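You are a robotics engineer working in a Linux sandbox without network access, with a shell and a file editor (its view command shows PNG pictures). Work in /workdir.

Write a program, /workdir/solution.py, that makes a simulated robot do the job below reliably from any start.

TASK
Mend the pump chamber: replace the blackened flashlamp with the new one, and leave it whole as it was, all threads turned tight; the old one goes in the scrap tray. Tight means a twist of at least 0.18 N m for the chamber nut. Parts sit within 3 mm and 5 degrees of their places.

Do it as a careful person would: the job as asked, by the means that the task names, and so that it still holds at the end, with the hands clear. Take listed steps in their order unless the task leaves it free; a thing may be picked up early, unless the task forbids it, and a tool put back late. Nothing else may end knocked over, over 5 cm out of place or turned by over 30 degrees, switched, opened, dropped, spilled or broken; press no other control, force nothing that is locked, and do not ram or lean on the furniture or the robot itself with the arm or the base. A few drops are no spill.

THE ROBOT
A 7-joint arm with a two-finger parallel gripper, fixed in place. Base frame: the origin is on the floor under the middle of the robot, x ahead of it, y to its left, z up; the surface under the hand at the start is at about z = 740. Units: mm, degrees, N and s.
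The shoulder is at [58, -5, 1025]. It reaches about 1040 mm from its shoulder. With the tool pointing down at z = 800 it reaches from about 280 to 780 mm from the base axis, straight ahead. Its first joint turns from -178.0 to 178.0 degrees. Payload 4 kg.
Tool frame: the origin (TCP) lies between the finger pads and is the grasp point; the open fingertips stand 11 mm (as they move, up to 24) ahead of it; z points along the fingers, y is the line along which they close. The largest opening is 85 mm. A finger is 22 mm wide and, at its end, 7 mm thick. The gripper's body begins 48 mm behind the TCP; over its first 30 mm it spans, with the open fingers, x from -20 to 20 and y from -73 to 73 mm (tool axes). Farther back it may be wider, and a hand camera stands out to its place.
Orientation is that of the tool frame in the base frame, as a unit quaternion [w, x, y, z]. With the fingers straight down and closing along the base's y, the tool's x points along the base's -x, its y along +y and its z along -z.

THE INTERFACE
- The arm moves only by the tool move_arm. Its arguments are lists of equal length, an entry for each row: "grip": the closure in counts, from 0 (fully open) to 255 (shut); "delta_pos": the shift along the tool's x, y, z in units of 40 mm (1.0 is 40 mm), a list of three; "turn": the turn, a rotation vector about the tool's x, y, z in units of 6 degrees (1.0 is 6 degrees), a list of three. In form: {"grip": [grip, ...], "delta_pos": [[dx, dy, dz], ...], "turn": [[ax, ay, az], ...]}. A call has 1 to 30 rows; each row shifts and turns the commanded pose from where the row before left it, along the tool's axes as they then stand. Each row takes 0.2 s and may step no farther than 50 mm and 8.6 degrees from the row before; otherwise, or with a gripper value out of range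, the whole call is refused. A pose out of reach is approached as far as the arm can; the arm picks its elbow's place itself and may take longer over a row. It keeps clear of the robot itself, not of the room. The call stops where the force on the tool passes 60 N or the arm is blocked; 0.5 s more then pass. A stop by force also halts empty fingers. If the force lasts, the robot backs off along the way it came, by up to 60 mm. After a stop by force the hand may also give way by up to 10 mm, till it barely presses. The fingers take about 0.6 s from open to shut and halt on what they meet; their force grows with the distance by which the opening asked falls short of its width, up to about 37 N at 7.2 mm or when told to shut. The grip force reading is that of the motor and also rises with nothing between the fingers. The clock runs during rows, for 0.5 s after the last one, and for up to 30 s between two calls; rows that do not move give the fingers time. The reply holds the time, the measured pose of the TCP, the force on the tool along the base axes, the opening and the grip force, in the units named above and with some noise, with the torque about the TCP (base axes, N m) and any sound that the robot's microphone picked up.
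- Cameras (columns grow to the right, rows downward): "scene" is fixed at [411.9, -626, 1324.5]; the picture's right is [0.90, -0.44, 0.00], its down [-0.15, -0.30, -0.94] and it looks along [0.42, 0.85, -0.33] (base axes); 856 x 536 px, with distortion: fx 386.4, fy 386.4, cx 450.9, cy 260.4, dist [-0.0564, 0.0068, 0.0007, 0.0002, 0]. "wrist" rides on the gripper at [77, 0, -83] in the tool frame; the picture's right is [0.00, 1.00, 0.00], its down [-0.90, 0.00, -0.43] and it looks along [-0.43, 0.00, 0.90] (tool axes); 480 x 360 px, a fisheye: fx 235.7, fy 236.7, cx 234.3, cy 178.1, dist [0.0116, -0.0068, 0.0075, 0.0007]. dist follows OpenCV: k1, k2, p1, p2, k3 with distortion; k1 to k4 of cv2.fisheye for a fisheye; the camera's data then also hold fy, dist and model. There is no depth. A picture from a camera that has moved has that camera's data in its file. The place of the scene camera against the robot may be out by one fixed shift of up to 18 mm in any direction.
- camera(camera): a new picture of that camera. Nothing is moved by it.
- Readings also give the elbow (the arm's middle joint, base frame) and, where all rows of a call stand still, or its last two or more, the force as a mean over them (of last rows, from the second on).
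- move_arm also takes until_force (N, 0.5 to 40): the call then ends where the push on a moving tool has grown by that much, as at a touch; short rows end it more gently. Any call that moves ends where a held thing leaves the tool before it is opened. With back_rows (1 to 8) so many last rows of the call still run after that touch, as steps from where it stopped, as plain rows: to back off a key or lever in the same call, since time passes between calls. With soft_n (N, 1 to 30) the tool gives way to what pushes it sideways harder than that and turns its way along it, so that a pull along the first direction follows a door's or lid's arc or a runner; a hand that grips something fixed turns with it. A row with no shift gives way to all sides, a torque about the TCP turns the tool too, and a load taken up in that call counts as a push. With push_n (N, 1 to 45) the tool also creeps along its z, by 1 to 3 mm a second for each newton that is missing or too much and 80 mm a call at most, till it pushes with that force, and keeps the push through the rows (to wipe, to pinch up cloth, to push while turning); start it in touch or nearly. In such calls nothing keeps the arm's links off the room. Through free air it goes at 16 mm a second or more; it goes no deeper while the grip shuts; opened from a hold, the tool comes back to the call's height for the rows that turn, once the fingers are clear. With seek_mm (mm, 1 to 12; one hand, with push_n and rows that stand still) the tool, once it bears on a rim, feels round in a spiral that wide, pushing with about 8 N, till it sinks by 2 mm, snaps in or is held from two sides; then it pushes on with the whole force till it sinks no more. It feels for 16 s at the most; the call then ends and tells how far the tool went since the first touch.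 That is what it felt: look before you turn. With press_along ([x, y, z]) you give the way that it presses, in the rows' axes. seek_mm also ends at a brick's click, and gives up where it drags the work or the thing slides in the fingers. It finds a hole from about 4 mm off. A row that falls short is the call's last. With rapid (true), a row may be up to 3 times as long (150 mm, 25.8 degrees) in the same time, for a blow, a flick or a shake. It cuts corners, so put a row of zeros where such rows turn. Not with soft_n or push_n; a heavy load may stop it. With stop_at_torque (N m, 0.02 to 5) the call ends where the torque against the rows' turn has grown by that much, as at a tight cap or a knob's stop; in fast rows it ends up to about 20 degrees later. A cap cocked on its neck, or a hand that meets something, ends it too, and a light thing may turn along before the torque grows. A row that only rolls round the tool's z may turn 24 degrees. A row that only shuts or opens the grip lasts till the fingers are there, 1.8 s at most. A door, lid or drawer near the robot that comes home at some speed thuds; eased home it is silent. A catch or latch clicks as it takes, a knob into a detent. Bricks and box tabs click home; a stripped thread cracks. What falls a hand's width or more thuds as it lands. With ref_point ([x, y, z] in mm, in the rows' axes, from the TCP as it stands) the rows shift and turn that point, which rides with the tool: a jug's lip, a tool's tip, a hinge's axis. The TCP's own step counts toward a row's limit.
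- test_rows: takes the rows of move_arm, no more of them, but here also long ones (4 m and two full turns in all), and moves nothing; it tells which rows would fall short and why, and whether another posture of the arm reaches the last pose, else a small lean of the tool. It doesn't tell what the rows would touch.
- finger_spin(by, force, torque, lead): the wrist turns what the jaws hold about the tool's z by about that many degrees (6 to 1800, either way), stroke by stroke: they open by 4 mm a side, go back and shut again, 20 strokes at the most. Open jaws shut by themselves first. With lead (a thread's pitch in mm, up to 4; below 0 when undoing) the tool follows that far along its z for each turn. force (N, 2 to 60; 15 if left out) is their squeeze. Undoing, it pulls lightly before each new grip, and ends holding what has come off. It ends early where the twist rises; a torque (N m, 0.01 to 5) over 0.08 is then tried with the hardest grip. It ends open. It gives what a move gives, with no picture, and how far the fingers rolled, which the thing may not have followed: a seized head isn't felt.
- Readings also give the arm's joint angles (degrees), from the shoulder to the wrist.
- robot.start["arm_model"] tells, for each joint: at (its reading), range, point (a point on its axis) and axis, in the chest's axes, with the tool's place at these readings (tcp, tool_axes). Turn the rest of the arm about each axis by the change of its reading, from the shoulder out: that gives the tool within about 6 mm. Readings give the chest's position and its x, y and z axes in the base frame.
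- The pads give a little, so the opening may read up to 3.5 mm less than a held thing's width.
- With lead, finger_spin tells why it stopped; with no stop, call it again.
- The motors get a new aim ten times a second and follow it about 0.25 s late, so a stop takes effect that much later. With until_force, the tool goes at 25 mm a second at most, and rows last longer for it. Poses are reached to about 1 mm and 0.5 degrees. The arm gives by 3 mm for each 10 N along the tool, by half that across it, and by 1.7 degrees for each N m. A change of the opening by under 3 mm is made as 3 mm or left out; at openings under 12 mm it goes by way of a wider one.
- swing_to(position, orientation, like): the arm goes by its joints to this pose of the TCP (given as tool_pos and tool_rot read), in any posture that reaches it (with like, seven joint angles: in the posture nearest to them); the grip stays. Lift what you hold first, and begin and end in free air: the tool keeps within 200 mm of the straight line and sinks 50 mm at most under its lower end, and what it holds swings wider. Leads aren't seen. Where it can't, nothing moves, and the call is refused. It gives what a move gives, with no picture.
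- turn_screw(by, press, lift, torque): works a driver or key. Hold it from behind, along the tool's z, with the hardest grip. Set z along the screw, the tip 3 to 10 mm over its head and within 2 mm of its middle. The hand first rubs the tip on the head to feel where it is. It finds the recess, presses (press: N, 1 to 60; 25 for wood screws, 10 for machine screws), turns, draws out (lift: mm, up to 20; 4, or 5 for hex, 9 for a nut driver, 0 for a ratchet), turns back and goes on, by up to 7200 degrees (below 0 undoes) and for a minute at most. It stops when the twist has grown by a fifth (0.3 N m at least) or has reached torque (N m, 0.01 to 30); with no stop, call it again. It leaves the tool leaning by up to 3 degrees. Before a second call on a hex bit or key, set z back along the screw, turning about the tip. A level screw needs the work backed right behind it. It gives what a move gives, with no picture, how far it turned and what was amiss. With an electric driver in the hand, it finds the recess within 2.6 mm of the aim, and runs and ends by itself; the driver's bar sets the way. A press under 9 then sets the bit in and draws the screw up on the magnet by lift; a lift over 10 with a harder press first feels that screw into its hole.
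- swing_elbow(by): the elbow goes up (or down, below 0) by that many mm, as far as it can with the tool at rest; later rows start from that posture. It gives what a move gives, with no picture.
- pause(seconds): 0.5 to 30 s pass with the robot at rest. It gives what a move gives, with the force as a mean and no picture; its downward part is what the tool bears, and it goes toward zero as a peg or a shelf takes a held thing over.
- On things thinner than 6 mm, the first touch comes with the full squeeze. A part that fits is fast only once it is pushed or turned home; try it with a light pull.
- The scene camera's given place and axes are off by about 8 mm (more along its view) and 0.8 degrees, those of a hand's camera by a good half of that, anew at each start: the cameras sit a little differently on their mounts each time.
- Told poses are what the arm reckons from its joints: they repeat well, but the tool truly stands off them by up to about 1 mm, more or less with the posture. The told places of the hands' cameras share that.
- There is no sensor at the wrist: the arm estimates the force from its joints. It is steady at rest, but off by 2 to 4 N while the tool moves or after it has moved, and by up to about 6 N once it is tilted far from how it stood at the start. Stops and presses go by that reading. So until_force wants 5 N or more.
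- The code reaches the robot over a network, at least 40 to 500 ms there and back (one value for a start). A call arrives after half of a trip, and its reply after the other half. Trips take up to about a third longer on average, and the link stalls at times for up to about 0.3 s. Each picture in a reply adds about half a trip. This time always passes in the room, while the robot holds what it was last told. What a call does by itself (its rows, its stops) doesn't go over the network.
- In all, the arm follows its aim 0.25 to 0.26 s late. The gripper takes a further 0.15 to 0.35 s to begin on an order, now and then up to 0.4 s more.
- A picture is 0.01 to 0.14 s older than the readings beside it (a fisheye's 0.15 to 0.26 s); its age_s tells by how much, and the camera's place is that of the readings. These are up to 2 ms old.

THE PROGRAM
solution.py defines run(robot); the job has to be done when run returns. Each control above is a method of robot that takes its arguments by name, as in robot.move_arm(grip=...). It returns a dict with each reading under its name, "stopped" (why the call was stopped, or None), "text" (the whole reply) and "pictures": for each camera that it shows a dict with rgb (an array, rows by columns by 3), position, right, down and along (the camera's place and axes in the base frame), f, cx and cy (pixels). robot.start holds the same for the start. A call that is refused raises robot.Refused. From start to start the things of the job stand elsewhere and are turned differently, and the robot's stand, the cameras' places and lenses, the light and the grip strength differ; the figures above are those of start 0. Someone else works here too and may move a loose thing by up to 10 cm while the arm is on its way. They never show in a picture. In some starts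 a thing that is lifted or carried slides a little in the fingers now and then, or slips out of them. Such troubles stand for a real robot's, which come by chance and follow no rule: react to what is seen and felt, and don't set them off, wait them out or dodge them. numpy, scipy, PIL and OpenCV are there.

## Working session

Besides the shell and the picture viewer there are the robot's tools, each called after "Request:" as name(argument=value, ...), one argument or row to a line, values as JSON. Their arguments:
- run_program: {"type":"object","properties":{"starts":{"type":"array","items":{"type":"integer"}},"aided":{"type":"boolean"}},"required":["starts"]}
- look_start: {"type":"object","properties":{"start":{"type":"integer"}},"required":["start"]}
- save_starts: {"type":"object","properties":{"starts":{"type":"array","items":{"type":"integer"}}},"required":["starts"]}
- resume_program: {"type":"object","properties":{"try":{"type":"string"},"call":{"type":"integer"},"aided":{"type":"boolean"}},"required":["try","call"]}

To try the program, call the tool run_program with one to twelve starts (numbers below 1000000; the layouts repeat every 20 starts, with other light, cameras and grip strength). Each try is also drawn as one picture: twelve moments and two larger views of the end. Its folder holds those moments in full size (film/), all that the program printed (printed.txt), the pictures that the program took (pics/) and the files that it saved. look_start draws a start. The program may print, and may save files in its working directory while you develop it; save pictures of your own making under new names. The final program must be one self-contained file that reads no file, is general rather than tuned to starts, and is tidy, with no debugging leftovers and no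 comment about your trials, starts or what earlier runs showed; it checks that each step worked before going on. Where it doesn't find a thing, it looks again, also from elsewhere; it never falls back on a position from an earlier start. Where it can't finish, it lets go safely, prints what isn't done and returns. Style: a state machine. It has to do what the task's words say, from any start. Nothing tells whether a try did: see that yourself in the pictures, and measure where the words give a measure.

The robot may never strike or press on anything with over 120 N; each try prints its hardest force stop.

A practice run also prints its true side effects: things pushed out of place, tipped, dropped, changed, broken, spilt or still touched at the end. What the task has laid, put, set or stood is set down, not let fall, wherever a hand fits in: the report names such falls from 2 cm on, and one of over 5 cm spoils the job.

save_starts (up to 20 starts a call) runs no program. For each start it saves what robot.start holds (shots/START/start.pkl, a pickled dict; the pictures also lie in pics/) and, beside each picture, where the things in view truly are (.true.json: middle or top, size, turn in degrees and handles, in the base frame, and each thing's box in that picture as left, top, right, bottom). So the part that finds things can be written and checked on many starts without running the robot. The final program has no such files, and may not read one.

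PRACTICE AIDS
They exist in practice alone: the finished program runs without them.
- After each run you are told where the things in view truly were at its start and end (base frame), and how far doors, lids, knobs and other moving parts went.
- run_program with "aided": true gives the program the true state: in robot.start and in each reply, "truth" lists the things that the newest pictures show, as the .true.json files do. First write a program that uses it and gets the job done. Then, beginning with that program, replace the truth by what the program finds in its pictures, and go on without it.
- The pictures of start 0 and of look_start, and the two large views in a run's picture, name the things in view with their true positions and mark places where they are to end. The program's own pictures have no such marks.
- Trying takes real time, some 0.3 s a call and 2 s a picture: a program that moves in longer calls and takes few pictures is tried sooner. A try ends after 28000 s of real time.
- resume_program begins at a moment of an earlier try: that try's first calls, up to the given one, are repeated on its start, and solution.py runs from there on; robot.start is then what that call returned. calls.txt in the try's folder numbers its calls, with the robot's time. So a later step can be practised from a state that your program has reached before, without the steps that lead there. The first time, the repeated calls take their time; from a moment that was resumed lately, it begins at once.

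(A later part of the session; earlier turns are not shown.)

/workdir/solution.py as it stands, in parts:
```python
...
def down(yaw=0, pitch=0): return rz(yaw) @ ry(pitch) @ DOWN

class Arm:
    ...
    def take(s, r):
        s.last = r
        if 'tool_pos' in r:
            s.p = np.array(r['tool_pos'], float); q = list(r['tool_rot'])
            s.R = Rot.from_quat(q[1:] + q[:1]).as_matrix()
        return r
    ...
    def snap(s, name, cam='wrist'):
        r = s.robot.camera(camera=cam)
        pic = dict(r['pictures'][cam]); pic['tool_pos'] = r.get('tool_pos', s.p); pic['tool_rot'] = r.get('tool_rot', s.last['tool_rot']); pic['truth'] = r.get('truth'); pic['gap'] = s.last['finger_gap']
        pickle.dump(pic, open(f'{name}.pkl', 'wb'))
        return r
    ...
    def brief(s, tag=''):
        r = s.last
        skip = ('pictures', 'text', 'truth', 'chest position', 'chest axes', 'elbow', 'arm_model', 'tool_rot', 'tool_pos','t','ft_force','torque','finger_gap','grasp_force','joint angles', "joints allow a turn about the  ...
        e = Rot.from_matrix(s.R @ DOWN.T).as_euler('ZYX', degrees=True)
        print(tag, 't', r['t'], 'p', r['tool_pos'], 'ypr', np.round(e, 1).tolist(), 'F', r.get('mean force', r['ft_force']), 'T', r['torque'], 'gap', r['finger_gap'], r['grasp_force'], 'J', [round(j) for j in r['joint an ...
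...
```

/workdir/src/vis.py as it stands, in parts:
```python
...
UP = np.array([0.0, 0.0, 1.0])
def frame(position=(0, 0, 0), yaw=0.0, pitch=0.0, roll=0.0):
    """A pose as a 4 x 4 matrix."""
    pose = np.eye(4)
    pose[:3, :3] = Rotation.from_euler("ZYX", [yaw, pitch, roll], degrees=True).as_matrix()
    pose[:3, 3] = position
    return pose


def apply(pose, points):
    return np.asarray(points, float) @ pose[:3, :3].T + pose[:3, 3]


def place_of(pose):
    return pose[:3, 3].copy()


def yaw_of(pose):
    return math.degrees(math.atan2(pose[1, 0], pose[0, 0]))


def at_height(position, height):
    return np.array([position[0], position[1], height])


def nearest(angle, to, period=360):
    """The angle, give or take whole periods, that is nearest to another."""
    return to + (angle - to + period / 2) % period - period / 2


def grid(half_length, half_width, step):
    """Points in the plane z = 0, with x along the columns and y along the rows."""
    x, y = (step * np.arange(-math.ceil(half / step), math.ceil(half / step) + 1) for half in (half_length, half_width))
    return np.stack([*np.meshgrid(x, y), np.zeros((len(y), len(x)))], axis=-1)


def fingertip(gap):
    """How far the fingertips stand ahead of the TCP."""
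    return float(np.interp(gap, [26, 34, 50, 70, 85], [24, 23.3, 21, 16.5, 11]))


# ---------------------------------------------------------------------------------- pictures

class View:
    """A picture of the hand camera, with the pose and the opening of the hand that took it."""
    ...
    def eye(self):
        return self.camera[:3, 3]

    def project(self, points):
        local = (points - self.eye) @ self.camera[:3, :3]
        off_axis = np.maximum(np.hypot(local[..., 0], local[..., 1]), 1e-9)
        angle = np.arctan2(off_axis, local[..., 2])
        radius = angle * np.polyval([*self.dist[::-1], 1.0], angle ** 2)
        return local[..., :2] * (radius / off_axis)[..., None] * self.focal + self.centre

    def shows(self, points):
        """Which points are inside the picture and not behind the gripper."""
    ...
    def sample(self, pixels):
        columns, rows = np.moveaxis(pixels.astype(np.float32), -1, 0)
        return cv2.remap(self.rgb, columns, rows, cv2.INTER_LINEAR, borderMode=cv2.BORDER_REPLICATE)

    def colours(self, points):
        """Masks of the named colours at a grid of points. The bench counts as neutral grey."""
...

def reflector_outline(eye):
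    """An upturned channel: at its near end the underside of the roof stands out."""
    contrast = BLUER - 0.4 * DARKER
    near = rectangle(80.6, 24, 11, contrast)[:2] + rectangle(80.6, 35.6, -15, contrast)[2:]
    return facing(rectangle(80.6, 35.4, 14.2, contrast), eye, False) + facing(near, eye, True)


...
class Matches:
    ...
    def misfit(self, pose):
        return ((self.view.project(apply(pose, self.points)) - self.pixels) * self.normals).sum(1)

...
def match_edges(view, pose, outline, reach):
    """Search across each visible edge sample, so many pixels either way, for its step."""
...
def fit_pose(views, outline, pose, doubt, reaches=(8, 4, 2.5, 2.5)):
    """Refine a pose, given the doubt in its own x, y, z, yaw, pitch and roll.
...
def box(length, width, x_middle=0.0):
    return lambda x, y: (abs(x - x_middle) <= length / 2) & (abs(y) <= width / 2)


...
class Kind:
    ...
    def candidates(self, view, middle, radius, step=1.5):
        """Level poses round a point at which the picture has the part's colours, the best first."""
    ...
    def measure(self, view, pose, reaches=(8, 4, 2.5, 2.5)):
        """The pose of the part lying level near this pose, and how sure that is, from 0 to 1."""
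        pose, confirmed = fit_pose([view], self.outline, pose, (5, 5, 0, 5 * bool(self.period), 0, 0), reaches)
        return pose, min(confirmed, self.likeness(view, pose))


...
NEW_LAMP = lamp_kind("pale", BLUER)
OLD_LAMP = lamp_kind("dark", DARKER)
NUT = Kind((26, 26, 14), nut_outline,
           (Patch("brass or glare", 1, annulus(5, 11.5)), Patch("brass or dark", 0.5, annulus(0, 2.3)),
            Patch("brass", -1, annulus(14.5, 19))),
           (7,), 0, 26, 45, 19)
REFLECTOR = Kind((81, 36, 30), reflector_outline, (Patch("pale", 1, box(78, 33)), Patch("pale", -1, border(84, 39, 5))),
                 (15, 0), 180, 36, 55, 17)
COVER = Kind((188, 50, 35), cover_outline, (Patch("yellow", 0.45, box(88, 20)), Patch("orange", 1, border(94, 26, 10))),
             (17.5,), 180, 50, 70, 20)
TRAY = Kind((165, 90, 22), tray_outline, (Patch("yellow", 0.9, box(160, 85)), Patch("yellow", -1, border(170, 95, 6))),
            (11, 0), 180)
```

```bash
cd /workdir && cat > src/ctl.py <<'E'


@dataclass(eq=False)
class Part:
    name: str
    kind: Kind
    pose: np.ndarray         # where it was last seen
    seat: np.ndarray = None  # where it goes in the chamber
    seated: bool = False
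    fallen: bool = False     # it may lie at any height and slant


# ---------------------------------------------------------------------------------- the arm

class Setback(Exception):
    """A step failed, but another go may mend it."""


class Stuck(Exception):
    """The job can't go on."""


class Arm:
    """Moves the tool, pointing down. Its heading is the bearing of its x, where the camera is."""

    SHUT = 255

    def __init__(self, robot):
        self.robot = robot
        self.mount, self.gain = np.eye(4), np.ones(3)  # the camera's corrections: pose and white balance
        self.grip = 0
        self.read(robot.start)
        self.rebase()

    def read(self, reply):
        self.reply, self.gap = reply, reply["finger_gap"]
        self.tool = frame(reply["tool_pos"])
        self.tool[:3, :3] = Rotation.from_quat(np.roll(reply["tool_rot"], -1)).as_matrix()
        return reply["stopped"] or ""

    def rebase(self):
        """Take the measured pose for the commanded one. The heading counts turns as the wrist does."""
        self.aim = self.tool.copy()
        heading, pitch, roll = Rotation.from_matrix(self.tool[:3, :3]).as_euler("ZYX", degrees=True)
        wrist = self.reply["joint angles"][-1] + math.degrees(math.atan2(self.tool[1, 3], self.tool[0, 3]))
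        self.angles = np.array([nearest(heading, wrist), pitch, nearest(roll, 180)])

    @property
    def position(self):
        return place_of(self.aim)

    @property
    def heading(self):
        return self.angles[0]

    def send(self, rows, **guard):
        for first in range(0, len(rows), 30):
            batch = np.array(rows[first:first + 30])
            stop = self.read(self.robot.move_arm(grip=[self.grip] * len(batch), delta_pos=(batch[:, :3] / 40).tolist(),
                                                 turn=(batch[:, 3:] / 6).tolist(), **guard))
            if stop:
                self.rebase()
                return stop
        return ""

    def move(self, position, angles=None, step=30.0, **guard):
        """Go in a straight line, so many mm a row. Gives the reason if it was stopped."""
        angles = self.angles if angles is None else np.array(angles, float)
        count = max(1, math.ceil(norm(position - self.position) / step), math.ceil(norm(angles - self.angles) / 7))
        rows, aim = [], self.aim
        for share in np.arange(1, count + 1) / count:
            goal = frame(self.position + share * (position - self.position), *self.angles + share * (angles - self.angles))
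            change, aim = inv(aim) @ goal, goal
            rows.append(np.r_[change[:3, 3], Rotation.from_matrix(change[:3, :3]).as_rotvec(degrees=True)])
        stop = self.send(rows + [np.zeros(6)] * 2, **guard)
        if stop:
            return stop
        error = inv(aim) @ self.tool
        if norm(error[:3, 3]) > 6:
            self.rebase()
            return "the pose is out of reach"
        # Rows are relative, so the reckoned aim is drawn a little towards each measured pose.
        self.aim = aim @ frame(0.25 * error[:3, 3], *0.25 * Rotation.from_matrix(error[:3, :3]).as_euler("ZYX", degrees=True))
        self.angles = angles
        return ""

    def go(self, position, angles=None, step=30.0, **guard):
        """A move that has to arrive."""
        stop = self.move(position, angles, step, **guard)
        if stop:
            raise Setback(stop)

    def touch(self, position, step=1.0):
        """Creep towards a position. Tells whether something was in the way."""
        return bool(self.move(position, step=step, until_force=6))

    def rest(self, rows=3):
        self.send([np.zeros(6)] * rows)

    def set_gap(self, gap):
        self.grip = round(self.SHUT * (1 - gap / 85))
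        self.rest()

    def spin(self, **settings):
        stop = self.read(self.robot.finger_spin(**settings))
        self.grip = self.SHUT if self.reply["grasp_force"] > 8 else round(self.SHUT * (1 - min(self.gap, 85) / 85))
        self.rebase()
        return stop, abs(float(self.reply.get("fingers rolled", 0)))

    def view(self, reply):
        return View(reply["pictures"]["wrist"], self.tool, self.gap, self.mount, self.gain)

    def look(self):
        return self.view(self.robot.camera(camera="wrist"))


def upright(heading):
    return heading, 0.0, 180.0


# ---------------------------------------------------------------------------------- handling

CLEARANCE = 88     # over the bench, of the fingertips or of what they carry
SURE = 0.72        # the least sureness for a part on the bench
FAIRLY_SURE = 0.35  # the same against the chamber's own colours
NUDGES = ((0, 0), (0, 0), (0.8, 0), (-0.8, 0), (0, 0.8), (0, -0.8), (1.6, 0), (-1.6, 0))


class Handler:
    """Finds, picks up and puts down parts round the chamber."""

    def __init__(self, robot):
        self.arm = Arm(robot)
        self.chamber = frame(at_height(self.arm.position, 740), -90)  # on the bench, with x along the chamber
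        self.parts = []
        self.held, self.hold = None, None  # the part in the fingers, and its pose in the tool's frame

    @property
    def bench(self):
        return self.chamber[2, 3]

    @property
    def lengthwise(self):
        """The nearer heading along the chamber."""
        return nearest(yaw_of(self.chamber), math.copysign(90, self.arm.heading), 180)

    @property
    def crosswise(self):
        return nearest(yaw_of(self.chamber) + 90, 0, 180)

    @property
    def clear_height(self):
        hanging = self.hold[2, 3] + self.held.kind.size[2] / 2 if self.held else 0
        return self.bench + CLEARANCE + max(hanging, fingertip(0))

    def rise(self):
        if self.arm.position[2] < self.clear_height - 2:
            self.arm.go(at_height(self.arm.position, self.clear_height), step=10)

    def travel(self, position, heading):
        """Go over a position, high enough to pass over the chamber."""
        self.rise()
        self.arm.go(at_height(position, max(position[2], self.clear_height)), upright(heading), 18 if self.held else 35)

    def look_at(self, place, heading, height):
        """A picture with a place in the middle of what the fingers leave free."""
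        back = 77 - 0.18 * (height + 83)
        self.travel(apply(frame(at_height(place, self.bench + height), heading), (-back, 0, 0)), heading)
        return self.arm.look()

    def look_round(self, place):
        """Pictures to search in, each with the middle and the radius of its field."""
        yield self.look_at(place, self.lengthwise, 150), place, 170
        for offset in 0, 200, -200:
            middle = apply(self.chamber, (offset, 0, 0))
            yield self.look_at(middle, self.crosswise, 250), middle, 300
        yield self.look_at(place, -self.lengthwise, 200), place, 220

    def spot(self, part, view, middle, radius):
        """The pose at which a picture shows the part best, if it does."""
        kind, best, best_merit = part.kind, None, 0.55
        twins = [place_of(other.pose) for other in self.parts if other.kind is kind and other is not part]
        for guess, colour_score in kind.candidates(view, at_height(middle, self.bench + kind.size[2] / 2), radius):
            pose, sureness = kind.measure(view, guess)
            distinct = all(norm((place_of(pose) - twin)[:2]) > 20 for twin in twins)
            if distinct and sureness > SURE and sureness * colour_score > best_merit:
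                best, best_merit = pose, sureness * colour_score
        return best

    def find(self, part):
        if not self.held:
            self.rise()
            self.arm.set_gap(85)
        for view, middle, radius in self.look_round(place_of(part.pose)):
            pose = self.spot(part, view, middle, radius)
            if pose is not None:
                part.pose = frame(place_of(pose), nearest(yaw_of(pose), yaw_of(part.pose), part.kind.period or 360))
                part.seated = part.fallen = False
                return
        raise Stuck(f"the {part.name} is nowhere to be seen")

    def sees(self, part, view):
        """Whether a picture shows the part about where it was. A loose part's pose is brought up to date."""
        pose, sureness = part.kind.measure(view, part.pose)
        shift = norm(place_of(pose) - place_of(part.pose))
        if part.seated:
            return sureness > FAIRLY_SURE and shift < 3
        if sureness > SURE and shift < 6:
            part.pose = pose
            return True
        return False

    def parking_spot(self, part, later=()):
        """A free place on the bench that leaves room for the parts that are to be put down later."""
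        step, margin = 2, 28
        local = grid(210, 136, step)
        points = apply(self.chamber, local)
        view = self.look_at(place_of(self.chamber), self.crosswise, 250)
        free = cv2.medianBlur(view.colours(points)["bench"].astype(np.uint8), 3)
        in_reach = abs(norm(points[..., :2], axis=-1) - 535) < 215
        for other in sorted([part, *later], key=lambda each: -each.kind.size[0]):
            length, width, height = other.kind.size
            room = np.ones(((width + 2 * margin) // step, (length + 2 * margin) // step), np.uint8)
            fits = (cv2.erode(free, room) > 0) & in_reach & box(420 - length, 272 - width)(local[..., 0], local[..., 1])
            if not fits.any():
                continue
            x, y, _ = local[fits][np.argmin(norm(points[fits] - place_of(other.seat), axis=-1))]
            if other is part:
                return frame(apply(self.chamber, (x, y, height / 2)), yaw_of(part.seat))
            free[box(length, width)(local[..., 0] - x, local[..., 1] - y)] = 0
        raise Stuck(f"the bench has no room for the {part.name}")

    def grasp_heading(self, part):
        """Along the part, with the wrist near mid-range and the camera off the back of the bench."""
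        if not part.kind.period:
            return self.lengthwise
        heading = nearest(yaw_of(part.pose), -10, 180)
        camera = apply(frame(place_of(part.pose), heading), (77, 0, 0))
        return heading - math.copysign(180, heading) if camera[0] > self.chamber[0, 3] + 150 else heading

    def approach(self, part):
        """Bring the open fingers round a part, making sure on the way that it is still there."""
        arm, kind = self.arm, part.kind
        for _ in range(3):
            self.travel(place_of(part.pose), self.grasp_heading(part))
            arm.set_gap(kind.opening)
            if self.sees(part, arm.look()):
                break
            self.find(part)
        else:
            raise Setback("it can't be made out from close by")
        angles = upright(nearest(yaw_of(part.pose), arm.heading, 180) if kind.period else arm.heading)
        arm.go(at_height(place_of(part.pose), arm.position[2]), angles)
        arm.go(place_of(part.pose) + kind.depth * UP, step=3, until_force=8)
        if not self.sees(part, arm.look()):
            raise Setback("it is no longer between the fingers")

    def take_hold(self, part):
        """Note that the fingers have shut on a part. They centre it and square it up."""
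        if abs(self.arm.gap - part.kind.thickness) > 3.5:
            raise Setback("the fingers did not shut on it")
        if not part.seated:
            self.sees(part, self.arm.look())
        x, _, z = place_of(inv(self.arm.tool) @ part.pose)
        backwards = part.kind.period and part.pose[:3, 0] @ self.arm.tool[:3, 0] < 0
        self.held, self.hold = part, frame((x, 0, z), 180 * bool(backwards), roll=180)
        part.seated = False

    def check_hold(self):
        """Make sure that the part is still in the fingers, and see whether it has slid."""
        arm, kind = self.arm, self.held.kind
        if arm.gap < kind.thickness - 3.5:
            raise Setback("it slipped out of the fingers")
        view, pose = arm.look(), arm.tool @ self.hold
        unmoved = match_edges(view, pose, kind.outline, 2.5).confirmed(pose)
        doubt = (4, 0, 4, 0, 3 * (kind.period == 180), 0)
        fits = [fit_pose([view], kind.outline, pose @ frame(slide), doubt)
                for slide in ((0, 0, 0), (0, 0, -4), (0, 0, -8), (5, 0, 0), (-5, 0, 0))]
        pose, confirmed = max(fits, key=lambda fit: fit[1])
        if confirmed > max(unmoved + 0.15, 0.45):
            self.hold = inv(arm.tool) @ pose

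    def pick_up(self, part):
        self.approach(part)
        self.arm.set_gap(0)
        self.take_hold(part)
        self.arm.go(self.arm.position + 20 * UP, step=4, until_force=15)

    def tool_for(self, pose):
        """The tool's position and angles that bring the held part to a pose."""
        if not self.held.kind.period:
            pose = frame(place_of(pose), self.lengthwise)
        tool = pose @ inv(self.hold)
        heading, pitch, roll = Rotation.from_matrix(tool[:3, :3]).as_euler("ZYX", degrees=True)
        return place_of(tool), (heading, pitch, nearest(roll, 180))

    def lower(self, goal, nudges):
        """Carry the held part over a pose and lower it. Tells whether it came to rest at that height."""
        arm = self.arm
        self.rise()
        self.check_hold()
        position, angles = self.tool_for(goal)
        self.travel(arm.position, angles[0])
        self.travel(position, angles[0])
        headroom = (self.held.kind.size[2] + 2) * UP
        for nudge in nudges:
            self.check_hold()
            position, angles = self.tool_for(goal @ frame((*nudge, 0)))
            if not arm.move(position + headroom, angles, step=3, until_force=8):
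                arm.touch(position - 7 * UP, step=1.2)
            arm.rest()
            self.check_hold()
            if abs((arm.tool @ self.hold - goal)[2, 3]) < 2.2:
                return True
            arm.go(at_height(arm.position, max(arm.position[2], position[2] + headroom[2])), step=5)
        return False

    def let_go(self):
        """Open the fingers and withdraw them upwards."""
        part, self.held = self.held, None
        part.pose = self.arm.tool @ self.hold
        self.arm.set_gap(part.kind.thickness + 14)
        self.arm.go(self.arm.position + 25 * UP, step=6)
        self.travel(self.arm.position, self.arm.heading)

    def recover(self):
        """After a setback: see what the fingers still have, and get clear."""
        arm, part = self.arm, self.held
        arm.rest(6)
        if part and arm.gap < part.kind.thickness - 3.5:
            part.pose, part.fallen, self.held = arm.tool @ self.hold, True, None
        elif not part and arm.grip == arm.SHUT and arm.gap > 3:
            arm.set_gap(min(arm.gap + 14, 85))
        arm.move(at_height(arm.position, max(arm.position[2], self.clear_height)), step=10)

    def transfer(self, part, destination=None):
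        """Move a part to the pose that a function gives, or else into its seat, and see that it is there."""
        goal = None if destination else part.seat
        for _ in range(8):
            try:
                goal = destination() if goal is None else goal
                if not self.held:
                    self.pick_up(part)
                if self.lower(goal, NUDGES[:1] if destination else NUDGES):
                    self.let_go()
                    part.pose, part.seated = goal, not destination
                    if self.sees(part, self.arm.look()):
                        return
                    raise Setback("it doesn't lie where it was put")
                if destination:
                    goal = None
                elif self.lower(self.parking_spot(part), NUDGES[:1]):
                    self.let_go()
                raise Setback("it would not go down into its place")
            except Setback as setback:
                print(f"Another go with the {part.name}: {setback}")
                self.recover()
        raise Stuck(f"the {part.name} could not be put in its place")


# ---------------------------------------------------------------------------------- the job

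# Heights over the bench, and the studs' distance from the chamber's middle.
COVER_TOP, COVER_SEAT, REFLECTOR_SEAT, LAMP_SEAT, NUT_LOOSE, NUT_HOME, TRAY_FLOOR = 61, 43.5, 39, 40, 74, 68, 4
STUD = 81
PITCH = 1.0
TWIST = 0.3  # N m; tight is 0.18


class State(Enum):
    FIND_CHAMBER = "find the chamber"
    CALIBRATE = "measure the chamber"
    TAKE_STOCK = "find the new lamp and the scrap tray"
    REMOVE_NUTS = "take off the nuts"
    REMOVE_COVER = "take off the cover"
    REMOVE_REFLECTOR = "take out the reflector"
    SCRAP_OLD_LAMP = "lay the old lamp in the scrap tray"
    FIT_NEW_LAMP = "fit the new lamp"
    FIT_REFLECTOR = "put back the reflector"
    FIT_COVER = "put back the cover"
    FIT_NUTS = "screw the nuts tight"
    INSPECT = "look the work over"
    DONE = "done"


class Job(Handler):
    """The state machine. Each state has a method of its name, which returns the next state."""

    def add_part(self, name, kind, place):
        seat = self.chamber @ frame(place)
        self.parts.append(Part(name, kind, seat, seat, seated=True))
        return self.parts[-1]

    def spot_cover(self, view, radius):
        """The cover on the chamber, as the camera sees it before it is calibrated."""
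        guesses = COVER.candidates(view, at_height(view.eye, self.bench + COVER_SEAT), radius, step=3)
        fits = [fit_pose([view], cover_outline, guess, (15, 15, 15, 5, 0.5, 0.5), (16, 8, 4, 2.5)) for guess, _ in guesses]
        pose, confirmed = max(fits, key=lambda fit: fit[1], default=(None, 0))
        return pose if confirmed > 0.6 else None

    def feel_height(self, place, expected):
        """The height of what is at a place, by a touch with the shut fingers."""
        self.travel(at_height(place, expected + fingertip(0) + 25), self.lengthwise)
        self.arm.set_gap(0)
        touched = self.arm.touch(at_height(place, expected + fingertip(0) - 20), step=1.5)
        self.arm.rest()
        height = self.arm.tool[2, 3] - fingertip(0)
        self.arm.go(self.arm.position + 25 * UP, step=10)
        if not touched:
            raise Stuck("the chamber was seen but can't be felt")
        return height

    def find_chamber(self):
        arm = self.arm
        lookouts = [(500, 0), (500, -250), (500, 250), (650, 0)]
        cover = self.spot_cover(arm.view(arm.robot.start), 500)
        while True:
            if cover is not None:
                self.chamber = frame(at_height(place_of(cover), self.bench), nearest(yaw_of(cover), -90, 180))
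                cover = self.spot_cover(self.look_at(place_of(cover), self.lengthwise, 250), 200)
            if cover is not None:
                break
            if not lookouts:
                raise Stuck("the pump chamber is nowhere to be seen")
            cover = self.spot_cover(self.look_at(lookouts.pop(0), arm.heading, 340), 500)
        top = self.feel_height(place_of(cover), cover[2, 3] + COVER_TOP - COVER_SEAT)
        self.chamber = frame(at_height(place_of(cover), top - COVER_TOP), nearest(yaw_of(cover), -90, 180))
        return State.CALIBRATE

    def calibrate(self):
        """Look at the cover from three sides, then solve for the chamber's pose and the camera's mount."""
        arm, matches = self.arm, []
        arm.set_gap(85)
        for heading in self.lengthwise, self.crosswise, 2 * self.crosswise - self.lengthwise:
            for back, height in (25, 170), (30 * (heading == self.crosswise), 112):
                self.travel(apply(frame(place_of(self.chamber), heading), (-back, 0, height)), heading)
                view = arm.look()
                cover = self.spot_cover(view, 150)
                if cover is not None:
                    turn = frame(yaw=180 * (cover[:3, 0] @ self.chamber[:3, 0] < 0))
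                    matches.append(match_edges(view, cover @ turn, cover_outline, 2))
        if len(matches) < 5:
            raise Stuck("the cover can't be made out from close by")

        def poses(values):
            return frame(values[:3], *values[3:6]), self.chamber @ frame((*values[6:8], 0), values[8])

        def errors(values):
            mount, chamber = poses(values)
            for found in matches:
                found.view.camera = found.view.told @ mount
            return np.concatenate([found.misfit(chamber @ frame(COVER_SEAT * UP)) for found in matches])

        solution = least_squares(errors, least_squares(errors, np.zeros(9)).x, loss="cauchy", f_scale=0.5)
        if np.median(abs(solution.fun)) > 0.7:
            raise Stuck("the pictures of the cover don't agree")
        arm.mount, self.chamber = poses(solution.x)

        view, points = self.look_at(place_of(self.chamber), self.crosswise, 250), apply(self.chamber, grid(150, 140, 4))
        bench_colour = np.median(view.sample(view.project(points))[view.shows(points)], axis=0)
        arm.gain = bench_colour[1] / bench_colour
        return State.TAKE_STOCK

    def take_stock(self):
        self.nuts = [self.add_part("nut", NUT, (end, 0, NUT_LOOSE)) for end in (STUD, -STUD)]
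        self.cover = self.add_part("cover", COVER, COVER_SEAT * UP)
        self.reflector = self.add_part("reflector", REFLECTOR, REFLECTOR_SEAT * UP)
        self.old_lamp = self.add_part("old lamp", OLD_LAMP, LAMP_SEAT * UP)
        self.new_lamp = Part("new lamp", NEW_LAMP, self.chamber)
        self.tray = Part("scrap tray", TRAY, self.chamber)
        self.find(self.new_lamp)
        self.find(self.tray)
        return State.REMOVE_NUTS

    def on_stud(self, nut, height):
        return frame(at_height(place_of(nut.seat), self.bench + height))

    def unscrew(self, nut, height):
        """Turn a nut off its stud, from this height over the bench."""
        nut.pose = self.on_stud(nut, height)
        self.approach(nut)
        for _ in range(6):
            self.arm.go(place_of(nut.pose) + (NUT.depth + 0.5) * UP, upright(self.crosswise))
            stop, rolled = self.arm.spin(by=-1080, force=37, lead=-PITCH, torque=0.8)
            height = min(height + PITCH * rolled / 360, NUT_LOOSE)
            nut.pose = self.on_stud(nut, height)
            if "come off" in stop:
                nut.pose = self.arm.tool @ frame((NUT.depth + 1) * UP)
                self.take_hold(nut)
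                return
        raise Stuck("a nut won't come off its stud")

    def screw_home(self, nut):
        """Turn a nut down from the tip of its stud till it is tight. Gives its height over the bench."""
        height = NUT_LOOSE
        self.approach(nut)
        for _ in range(6):
            self.arm.go(place_of(self.on_stud(nut, height + NUT.depth + 1)), upright(self.crosswise))
            stop, rolled = self.arm.spin(by=900, force=37, lead=PITCH, torque=TWIST)
            height = max(height - PITCH * rolled / 360, NUT_HOME + 1.5)
            if "torque asked for" in stop:
                return self.feel_height(place_of(nut.seat), self.bench + NUT_HOME) - self.bench - NUT.size[2] / 2
        raise Stuck("a nut won't get tight")

    def remove_nuts(self):
        for index, nut in enumerate(self.nuts):
            later = [*self.nuts[index + 1:], self.cover, self.reflector]
            spots = [self.parking_spot(nut, later)]
            self.unscrew(nut, NUT_HOME)
            self.transfer(nut, lambda: spots.pop() if spots else self.parking_spot(nut, later))
        return State.REMOVE_COVER

    def remove_cover(self):
        self.transfer(self.cover, lambda: self.parking_spot(self.cover, [self.reflector]))
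        return State.REMOVE_REFLECTOR

    def remove_reflector(self):
        self.transfer(self.reflector, lambda: self.parking_spot(self.reflector))
        view = self.look_at(place_of(self.chamber), self.crosswise, 150)
        contacts = [apply(self.chamber, grid(10, 9, 1) + (end, 0, LAMP_SEAT + 4)) for end in (55, -55)]
        ahead, behind = (view.colours(points)["red"].mean() for points in contacts)
        if abs(ahead - behind) < 0.3:
            raise Stuck("the red contact can't be told from the other")
        seat = self.chamber @ frame(LAMP_SEAT * UP, 0 if ahead > behind else 180)
        self.old_lamp.pose = self.old_lamp.seat = self.new_lamp.seat = seat
        return State.SCRAP_OLD_LAMP

    def place_in_tray(self):
        for _ in range(3):
            before = place_of(self.tray.pose)
            self.find(self.tray)
            if norm(place_of(self.tray.pose) - before) < 30:
                break
        height = self.bench + TRAY_FLOOR + OLD_LAMP.size[2] / 2
        return frame(at_height(place_of(self.tray.pose), height), nearest(yaw_of(self.tray.pose), yaw_of(self.old_lamp.pose), 180))

    def scrap_old_lamp(self):
        self.transfer(self.old_lamp, self.place_in_tray)
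        return State.FIT_NEW_LAMP

    def fit_new_lamp(self):
        self.transfer(self.new_lamp)
        return State.FIT_REFLECTOR

    def fit_reflector(self):
        self.transfer(self.reflector)
        return State.FIT_COVER

    def fit_cover(self):
        self.transfer(self.cover)
        return State.FIT_NUTS

    def fit_nuts(self):
        for nut in self.nuts:
            for _ in range(3):
                self.transfer(nut)
                height = self.screw_home(nut)
                if height < NUT_HOME + 1.5:
                    nut.pose = self.on_stud(nut, NUT_HOME)
                    break
                print("Another go with the nut: it got tight before it was down")
                self.unscrew(nut, height)
            else:
                raise Stuck("a nut binds on its stud")
        return State.INSPECT

    def inspect(self):
        self.arm.set_gap(85)
        view = self.look_at(place_of(self.chamber), self.crosswise, 200)
        for part in self.cover, *self.nuts:
            if not self.sees(part, view):
                raise Stuck(f"the {part.name} doesn't show in its place")
        return State.DONE

    def give_up(self, state, reason):
        """Set down what the fingers hold, get clear, and tell what is left."""
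        states = list(State)
        print(f"Stopped: {reason}. Not done: {'; '.join(each.value for each in states[states.index(state):-1])}.")
        self.recover()


def run(robot):
    job, state = Job(robot), State.FIND_CHAMBER
    try:
        while state is not State.DONE:
            state = getattr(job, state.name.lower())()
    except (Stuck, Setback, robot.Refused) as reason:
        job.give_up(state, reason)
    else:
        print("The new lamp is in, the chamber is shut and tight, and the old lamp is in the scrap tray.")
E
cat > src/dev.py <<'E'


# ================= development hooks (not part of the final program)
import pickle as _pk, time as _time, traceback as _tb, builtins as _b, sys as _sys
_LOG = open('log.txt', 'w'); _N = [0]; _J = [None]
def _log(*a):
    _b.print(f"{_J[0].arm.reply['t']:7.1f}" if _J[0] else '', *[np.round(x, 2).tolist() if isinstance(x, (np.ndarray, float)) else x for x in a], file=_LOG, flush=True)
def print(*a):
    _b.print(f"[{_J[0].arm.reply['t']:.0f}]", *a); _log('PRINT', *a)
_KEY = {'nut': 'nut', 'cover': 'chamber cover', 'reflector': 'refl', 'old lamp': 'black', 'new lamp': 'new', 'scrap tray': 'tray'}
def _true(view, part, pose):
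    T = [t for t in getattr(view, 'truth', []) if _KEY[part.name] in t['name'] and 'centre' in t]
    if not T: return ''
    t = min(T, key=lambda t: norm(t['centre'] - place_of(pose)))
    return f"true-est {np.round(t['centre'] - place_of(pose), 1).tolist()} yaw {t['yaw']} tilt {t['tilt']}"
def _look(self):
    r = self.robot.camera(camera='wrist'); v = self.view(r); T = r.get('truth') or []; v.truth = T['things'] if isinstance(T, dict) else T
    _N[0] += 1; v.n = _N[0]; self.lastview = v; j = _J[0]
    d = dict(r['pictures']['wrist']); d['png'] = cv2.imencode('.png', d.pop('rgb'))[1]
    d.update(tool=self.tool, gap=self.gap, mount=self.mount, gain=self.gain, truth=v.truth, chamber=j.chamber, hold=j.hold, held=j.held and j.held.name)
    _pk.dump(d, open(f'{v.n:03d}.pkl', 'wb')); return v
Arm.look = _look
def _wrap(cls, name, after):
    f = getattr(cls, name)
    def g(self, *a, **k):
        r = f(self, *a, **k); after(self, r, *a, **k); return r
    setattr(cls, name, g)
_wrap(Handler, '__init__', lambda s, r, *a: _J.__setitem__(0, s))
_sees = Handler.sees
def _sees2(s, part, view):
    p, q = part.kind.measure(view, part.pose); d = place_of(p) - place_of(part.pose); r = _sees(s, part, view)
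    _log('sees', _sys._getframe(1).f_code.co_name, part.name, 'seated' if part.seated else 'loose', f'#{view.n}', bool(r), 'q', float(q), 'shift', d[:2], _true(view, part, part.pose)); return r
Handler.sees = _sees2
_wrap(Handler, 'check_hold', lambda s, r, *a: _log('hold', s.held.name, f'#{s.arm.lastview.n}', s.hold[[0, 2], 3], 'pitch', float(np.degrees(s.hold[2, 0])), 'z', float((s.arm.tool @ s.hold)[2, 3] - s.bench), r, _true(s.arm.lastview, s.held, s.arm.tool @ s.hold)))
_wrap(Handler, 'find', lambda s, r, p: _log('found', p.name, f'#{s.arm.lastview.n}', apply(inv(s.chamber), place_of(p.pose)), yaw_of(p.pose), _true(s.arm.lastview, p, p.pose)))
_wrap(Handler, 'parking_spot', lambda s, r, p, *a: _log('park', p.name, apply(inv(s.chamber), place_of(r))))
_wrap(Handler, 'lower', lambda s, r, g, *a: _log('lower', s.held.name, r, 'dz', float((s.arm.tool @ s.hold - g)[2, 3])))
_wrap(Arm, 'spin', lambda s, r, **k: _log('spin', k['by'], r, place_of(s.tool), s.gap, s.reply['grasp_force']))
_wrap(Arm, 'touch', lambda s, r, p, **k: _log('touch', r, place_of(s.tool) - p, s.reply['ft_force']))
_wrap(Arm, 'read', lambda s, r, reply: [_log('SOUND', k, reply[k]) for k in reply if 'sound' in k or 'hear' in k] + [_log('STOP', r) for _ in [0] if r and 'as much as' not in r])
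_wrap(Job, 'feel_height', lambda s, r, *a: _log('felt', float(r), float(r - s.bench)))
for _s in State:
    if _s is not State.DONE: _wrap(Job, _s.name.lower(), lambda s, r: _log('STATE ->', r.name))
_wrap(Job, 'calibrate', lambda s, r: _log('cal', place_of(s.arm.mount), place_of(s.chamber), yaw_of(s.chamber), s.arm.gain))
_run = run
def run(robot):
    try: _run(robot)
    except Exception: print(_tb.format_exc())
E
cat > src/twist.py <<'E'
def _twist(s, r):
    a = s.arm
    for nut in s.nuts:
        s.approach(nut); a.go(place_of(nut.pose) + 19.5 * UP, upright(0)); a.set_gap(0)
        def tq():
            L = []
            for i in range(6): a.rest(3); L.append(a.reply['torque'][2])
            v = a.look(); t = min([t for t in v.truth if 'nut' in t['name']], key=lambda t: norm(t['centre'] - a.position))
            _log('TWIST', a.heading, yaw_of(a.tool), np.array(L), t['yaw'], a.reply['grasp_force'])
        tq()
        for h in (-1, -2, -4, -8, -15, -30):
            a.go(a.position, upright(h)); tq()
        a.set_gap(45); tq(); s.rise()
_wrap(Job, 'fit_nuts', _twist)
E
cat src/vis.py src/ctl.py src/dev.py src/twist.py > solution.py && python3 -c "
import ast;ast.parse(open('solution.py').read())" && (python3 -m pyflakes solution.py 2>&1 | head)
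```

```text
python3.13: No module named pyflakes
```

Request:
run_program(
  starts=[12,14,15,16],
  aided=true,
)

```text
start 12: the program ran to its end; ended at 474 s after 53 calls; force stops 0; side effects: none; picture: runs/020_start12/film.png
truly, at the start (base frame, mm): new flashlamp middle [661.0, -85.0, 746.0], turned 175.0 degrees; chamber cover middle [540.0, -70.0, 783.0], turned -90.0 degrees; chamber nut middle [540.0, 11.0, 808.0], turned -90.0 degrees; chamber nut middle [540.0, -151.0, 808.0], turned -90.0 degrees; scrap tray top [638.0, 200.0, 744.0], turned -68.0 degrees; pump chamber leaflet middle [844.0, -181.0, 873.0], turned -89.0 degrees
truly, at the end (base frame, mm): new flashlamp middle [661.0, -85.0, 746.0], turned 175.0 degrees; chamber cover middle [540.0, -70.0, 783.0], turned -90.0 degrees; chamber nut middle [540.0, 11.0, 808.0], turned -90.0 degrees; chamber nut middle [540.0, -151.0, 814.0], turned -79.0 degrees; scrap tray top [638.0, 200.0, 744.0], turned -68.0 degrees; pump chamber leaflet middle [844.0, -181.0, 873.0], turned -89.0 degrees; scrap tray middle [638.0, 200.0, 751.0], turned -68.0 degrees
[470] Stopped: a nut won't come off its stud. Not done: take off the nuts; take off the cover; take out the reflector; lay the old lamp in the scrap tray; fit the new lamp; put back the reflector; put back the cover; screw the nuts tight; look the work over.

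start 14: the program ran to its end; ended at 505 s after 55 calls; force stops 0; side effects: none; picture: runs/020_start14/film.png
truly, at the start (base frame, mm): new flashlamp middle [720.0, -61.0, 746.0], turned -96.0 degrees; chamber cover middle [590.0, 30.0, 783.0], turned -90.0 degrees; chamber nut middle [590.0, 111.0, 808.0], turned -90.0 degrees; chamber nut middle [590.0, -51.0, 808.0], turned -90.0 degrees; scrap tray top [700.0, 263.0, 744.0], turned -87.0 degrees; pump chamber leaflet middle [877.0, -77.0, 873.0], turned -93.0 degrees
truly, at the end (base frame, mm): new flashlamp middle [720.0, -61.0, 746.0], turned -96.0 degrees; chamber cover middle [590.0, 30.0, 783.0], turned -90.0 degrees; chamber nut middle [590.0, 111.0, 808.0], turned -90.0 degrees; chamber nut middle [590.0, -51.0, 814.0], turned -59.0 degrees; scrap tray top [700.0, 263.0, 744.0], turned -87.0 degrees; pump chamber leaflet middle [877.0, -77.0, 873.0], turned -93.0 degrees; scrap tray middle [700.0, 263.0, 751.0], turned -87.0 degrees
[501] Stopped: a nut won't come off its stud. Not done: take off the nuts; take off the cover; take out the reflector; lay the old lamp in the scrap tray; fit the new lamp; put back the reflector; put back the cover; screw the nuts tight; look the work over.

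start 15: the program ran to its end; ended at 1663 s after 468 calls; force stops 0; side effects: none; picture: runs/020_start15/film.png
truly, at the start (base frame, mm): new flashlamp middle [489.0, -276.0, 746.0], turned 58.0 degrees; chamber cover middle [540.0, -20.0, 783.0], turned -90.0 degrees; chamber nut middle [540.0, 61.0, 808.0], turned -90.0 degrees; chamber nut middle [540.0, -101.0, 808.0], turned -90.0 degrees; scrap tray top [616.0, 217.0, 744.0], turned -63.0 degrees
truly, at the end (base frame, mm): chamber cover middle [541.0, -20.0, 783.0], turned -90.0 degrees; chamber nut middle [540.0, 61.0, 808.0], turned -135.0 degrees; chamber nut middle [540.0, -101.0, 808.0], turned -161.0 degrees; blackened flashlamp middle [614.0, 216.0, 750.0], turned -62.0 degrees; scrap tray top [616.0, 217.0, 744.0], turned -63.0 degrees; scrap tray middle [616.0, 217.0, 751.0], turned -63.0 degrees; pump chamber leaflet middle [825.0, -135.0, 873.0], turned -88.0 degrees
[1662] The new lamp is in, the chamber is shut and tight, and the old lamp is in the scrap tray.

start 16: the program ran to its end; ended at 553 s after 96 calls; force stops 0; side effects: none; picture: runs/020_start16/film.png
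truly, at the start (base frame, mm): new flashlamp middle [479.0, -173.0, 746.0], turned 36.0 degrees; chamber cover middle [490.0, -20.0, 783.0], turned -90.0 degrees; chamber nut middle [490.0, 61.0, 808.0], turned -90.0 degrees; chamber nut middle [490.0, -101.0, 808.0], turned -90.0 degrees; scrap tray top [555.0, 221.0, 744.0], turned -70.0 degrees; pump chamber leaflet middle [806.0, -141.0, 873.0], turned -88.0 degrees; scrap tray middle [555.0, 221.0, 751.0], turned -70.0 degrees
truly, at the end (base frame, mm): new flashlamp middle [479.0, -173.0, 746.0], turned 36.0 degrees; chamber cover middle [490.0, -20.0, 783.0], turned -90.0 degrees; chamber nut middle [479.0, 142.0, 747.0], turned -102.0 degrees; chamber nut middle [582.0, -102.0, 747.0], turned -142.0 degrees; scrap tray top [555.0, 221.0, 744.0], turned -70.0 degrees; scrap tray middle [555.0, 221.0, 751.0], turned -70.0 degrees; pump chamber leaflet middle [806.0, -141.0, 873.0], turned -88.0 degrees
[550] Stopped: the bench has no room for the cover. Not done: take off the cover; take out the reflector; lay the old lamp in the scrap tray; fit the new lamp; put back the reflector; put back the cover; screw the nuts tight; look the work over.
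```

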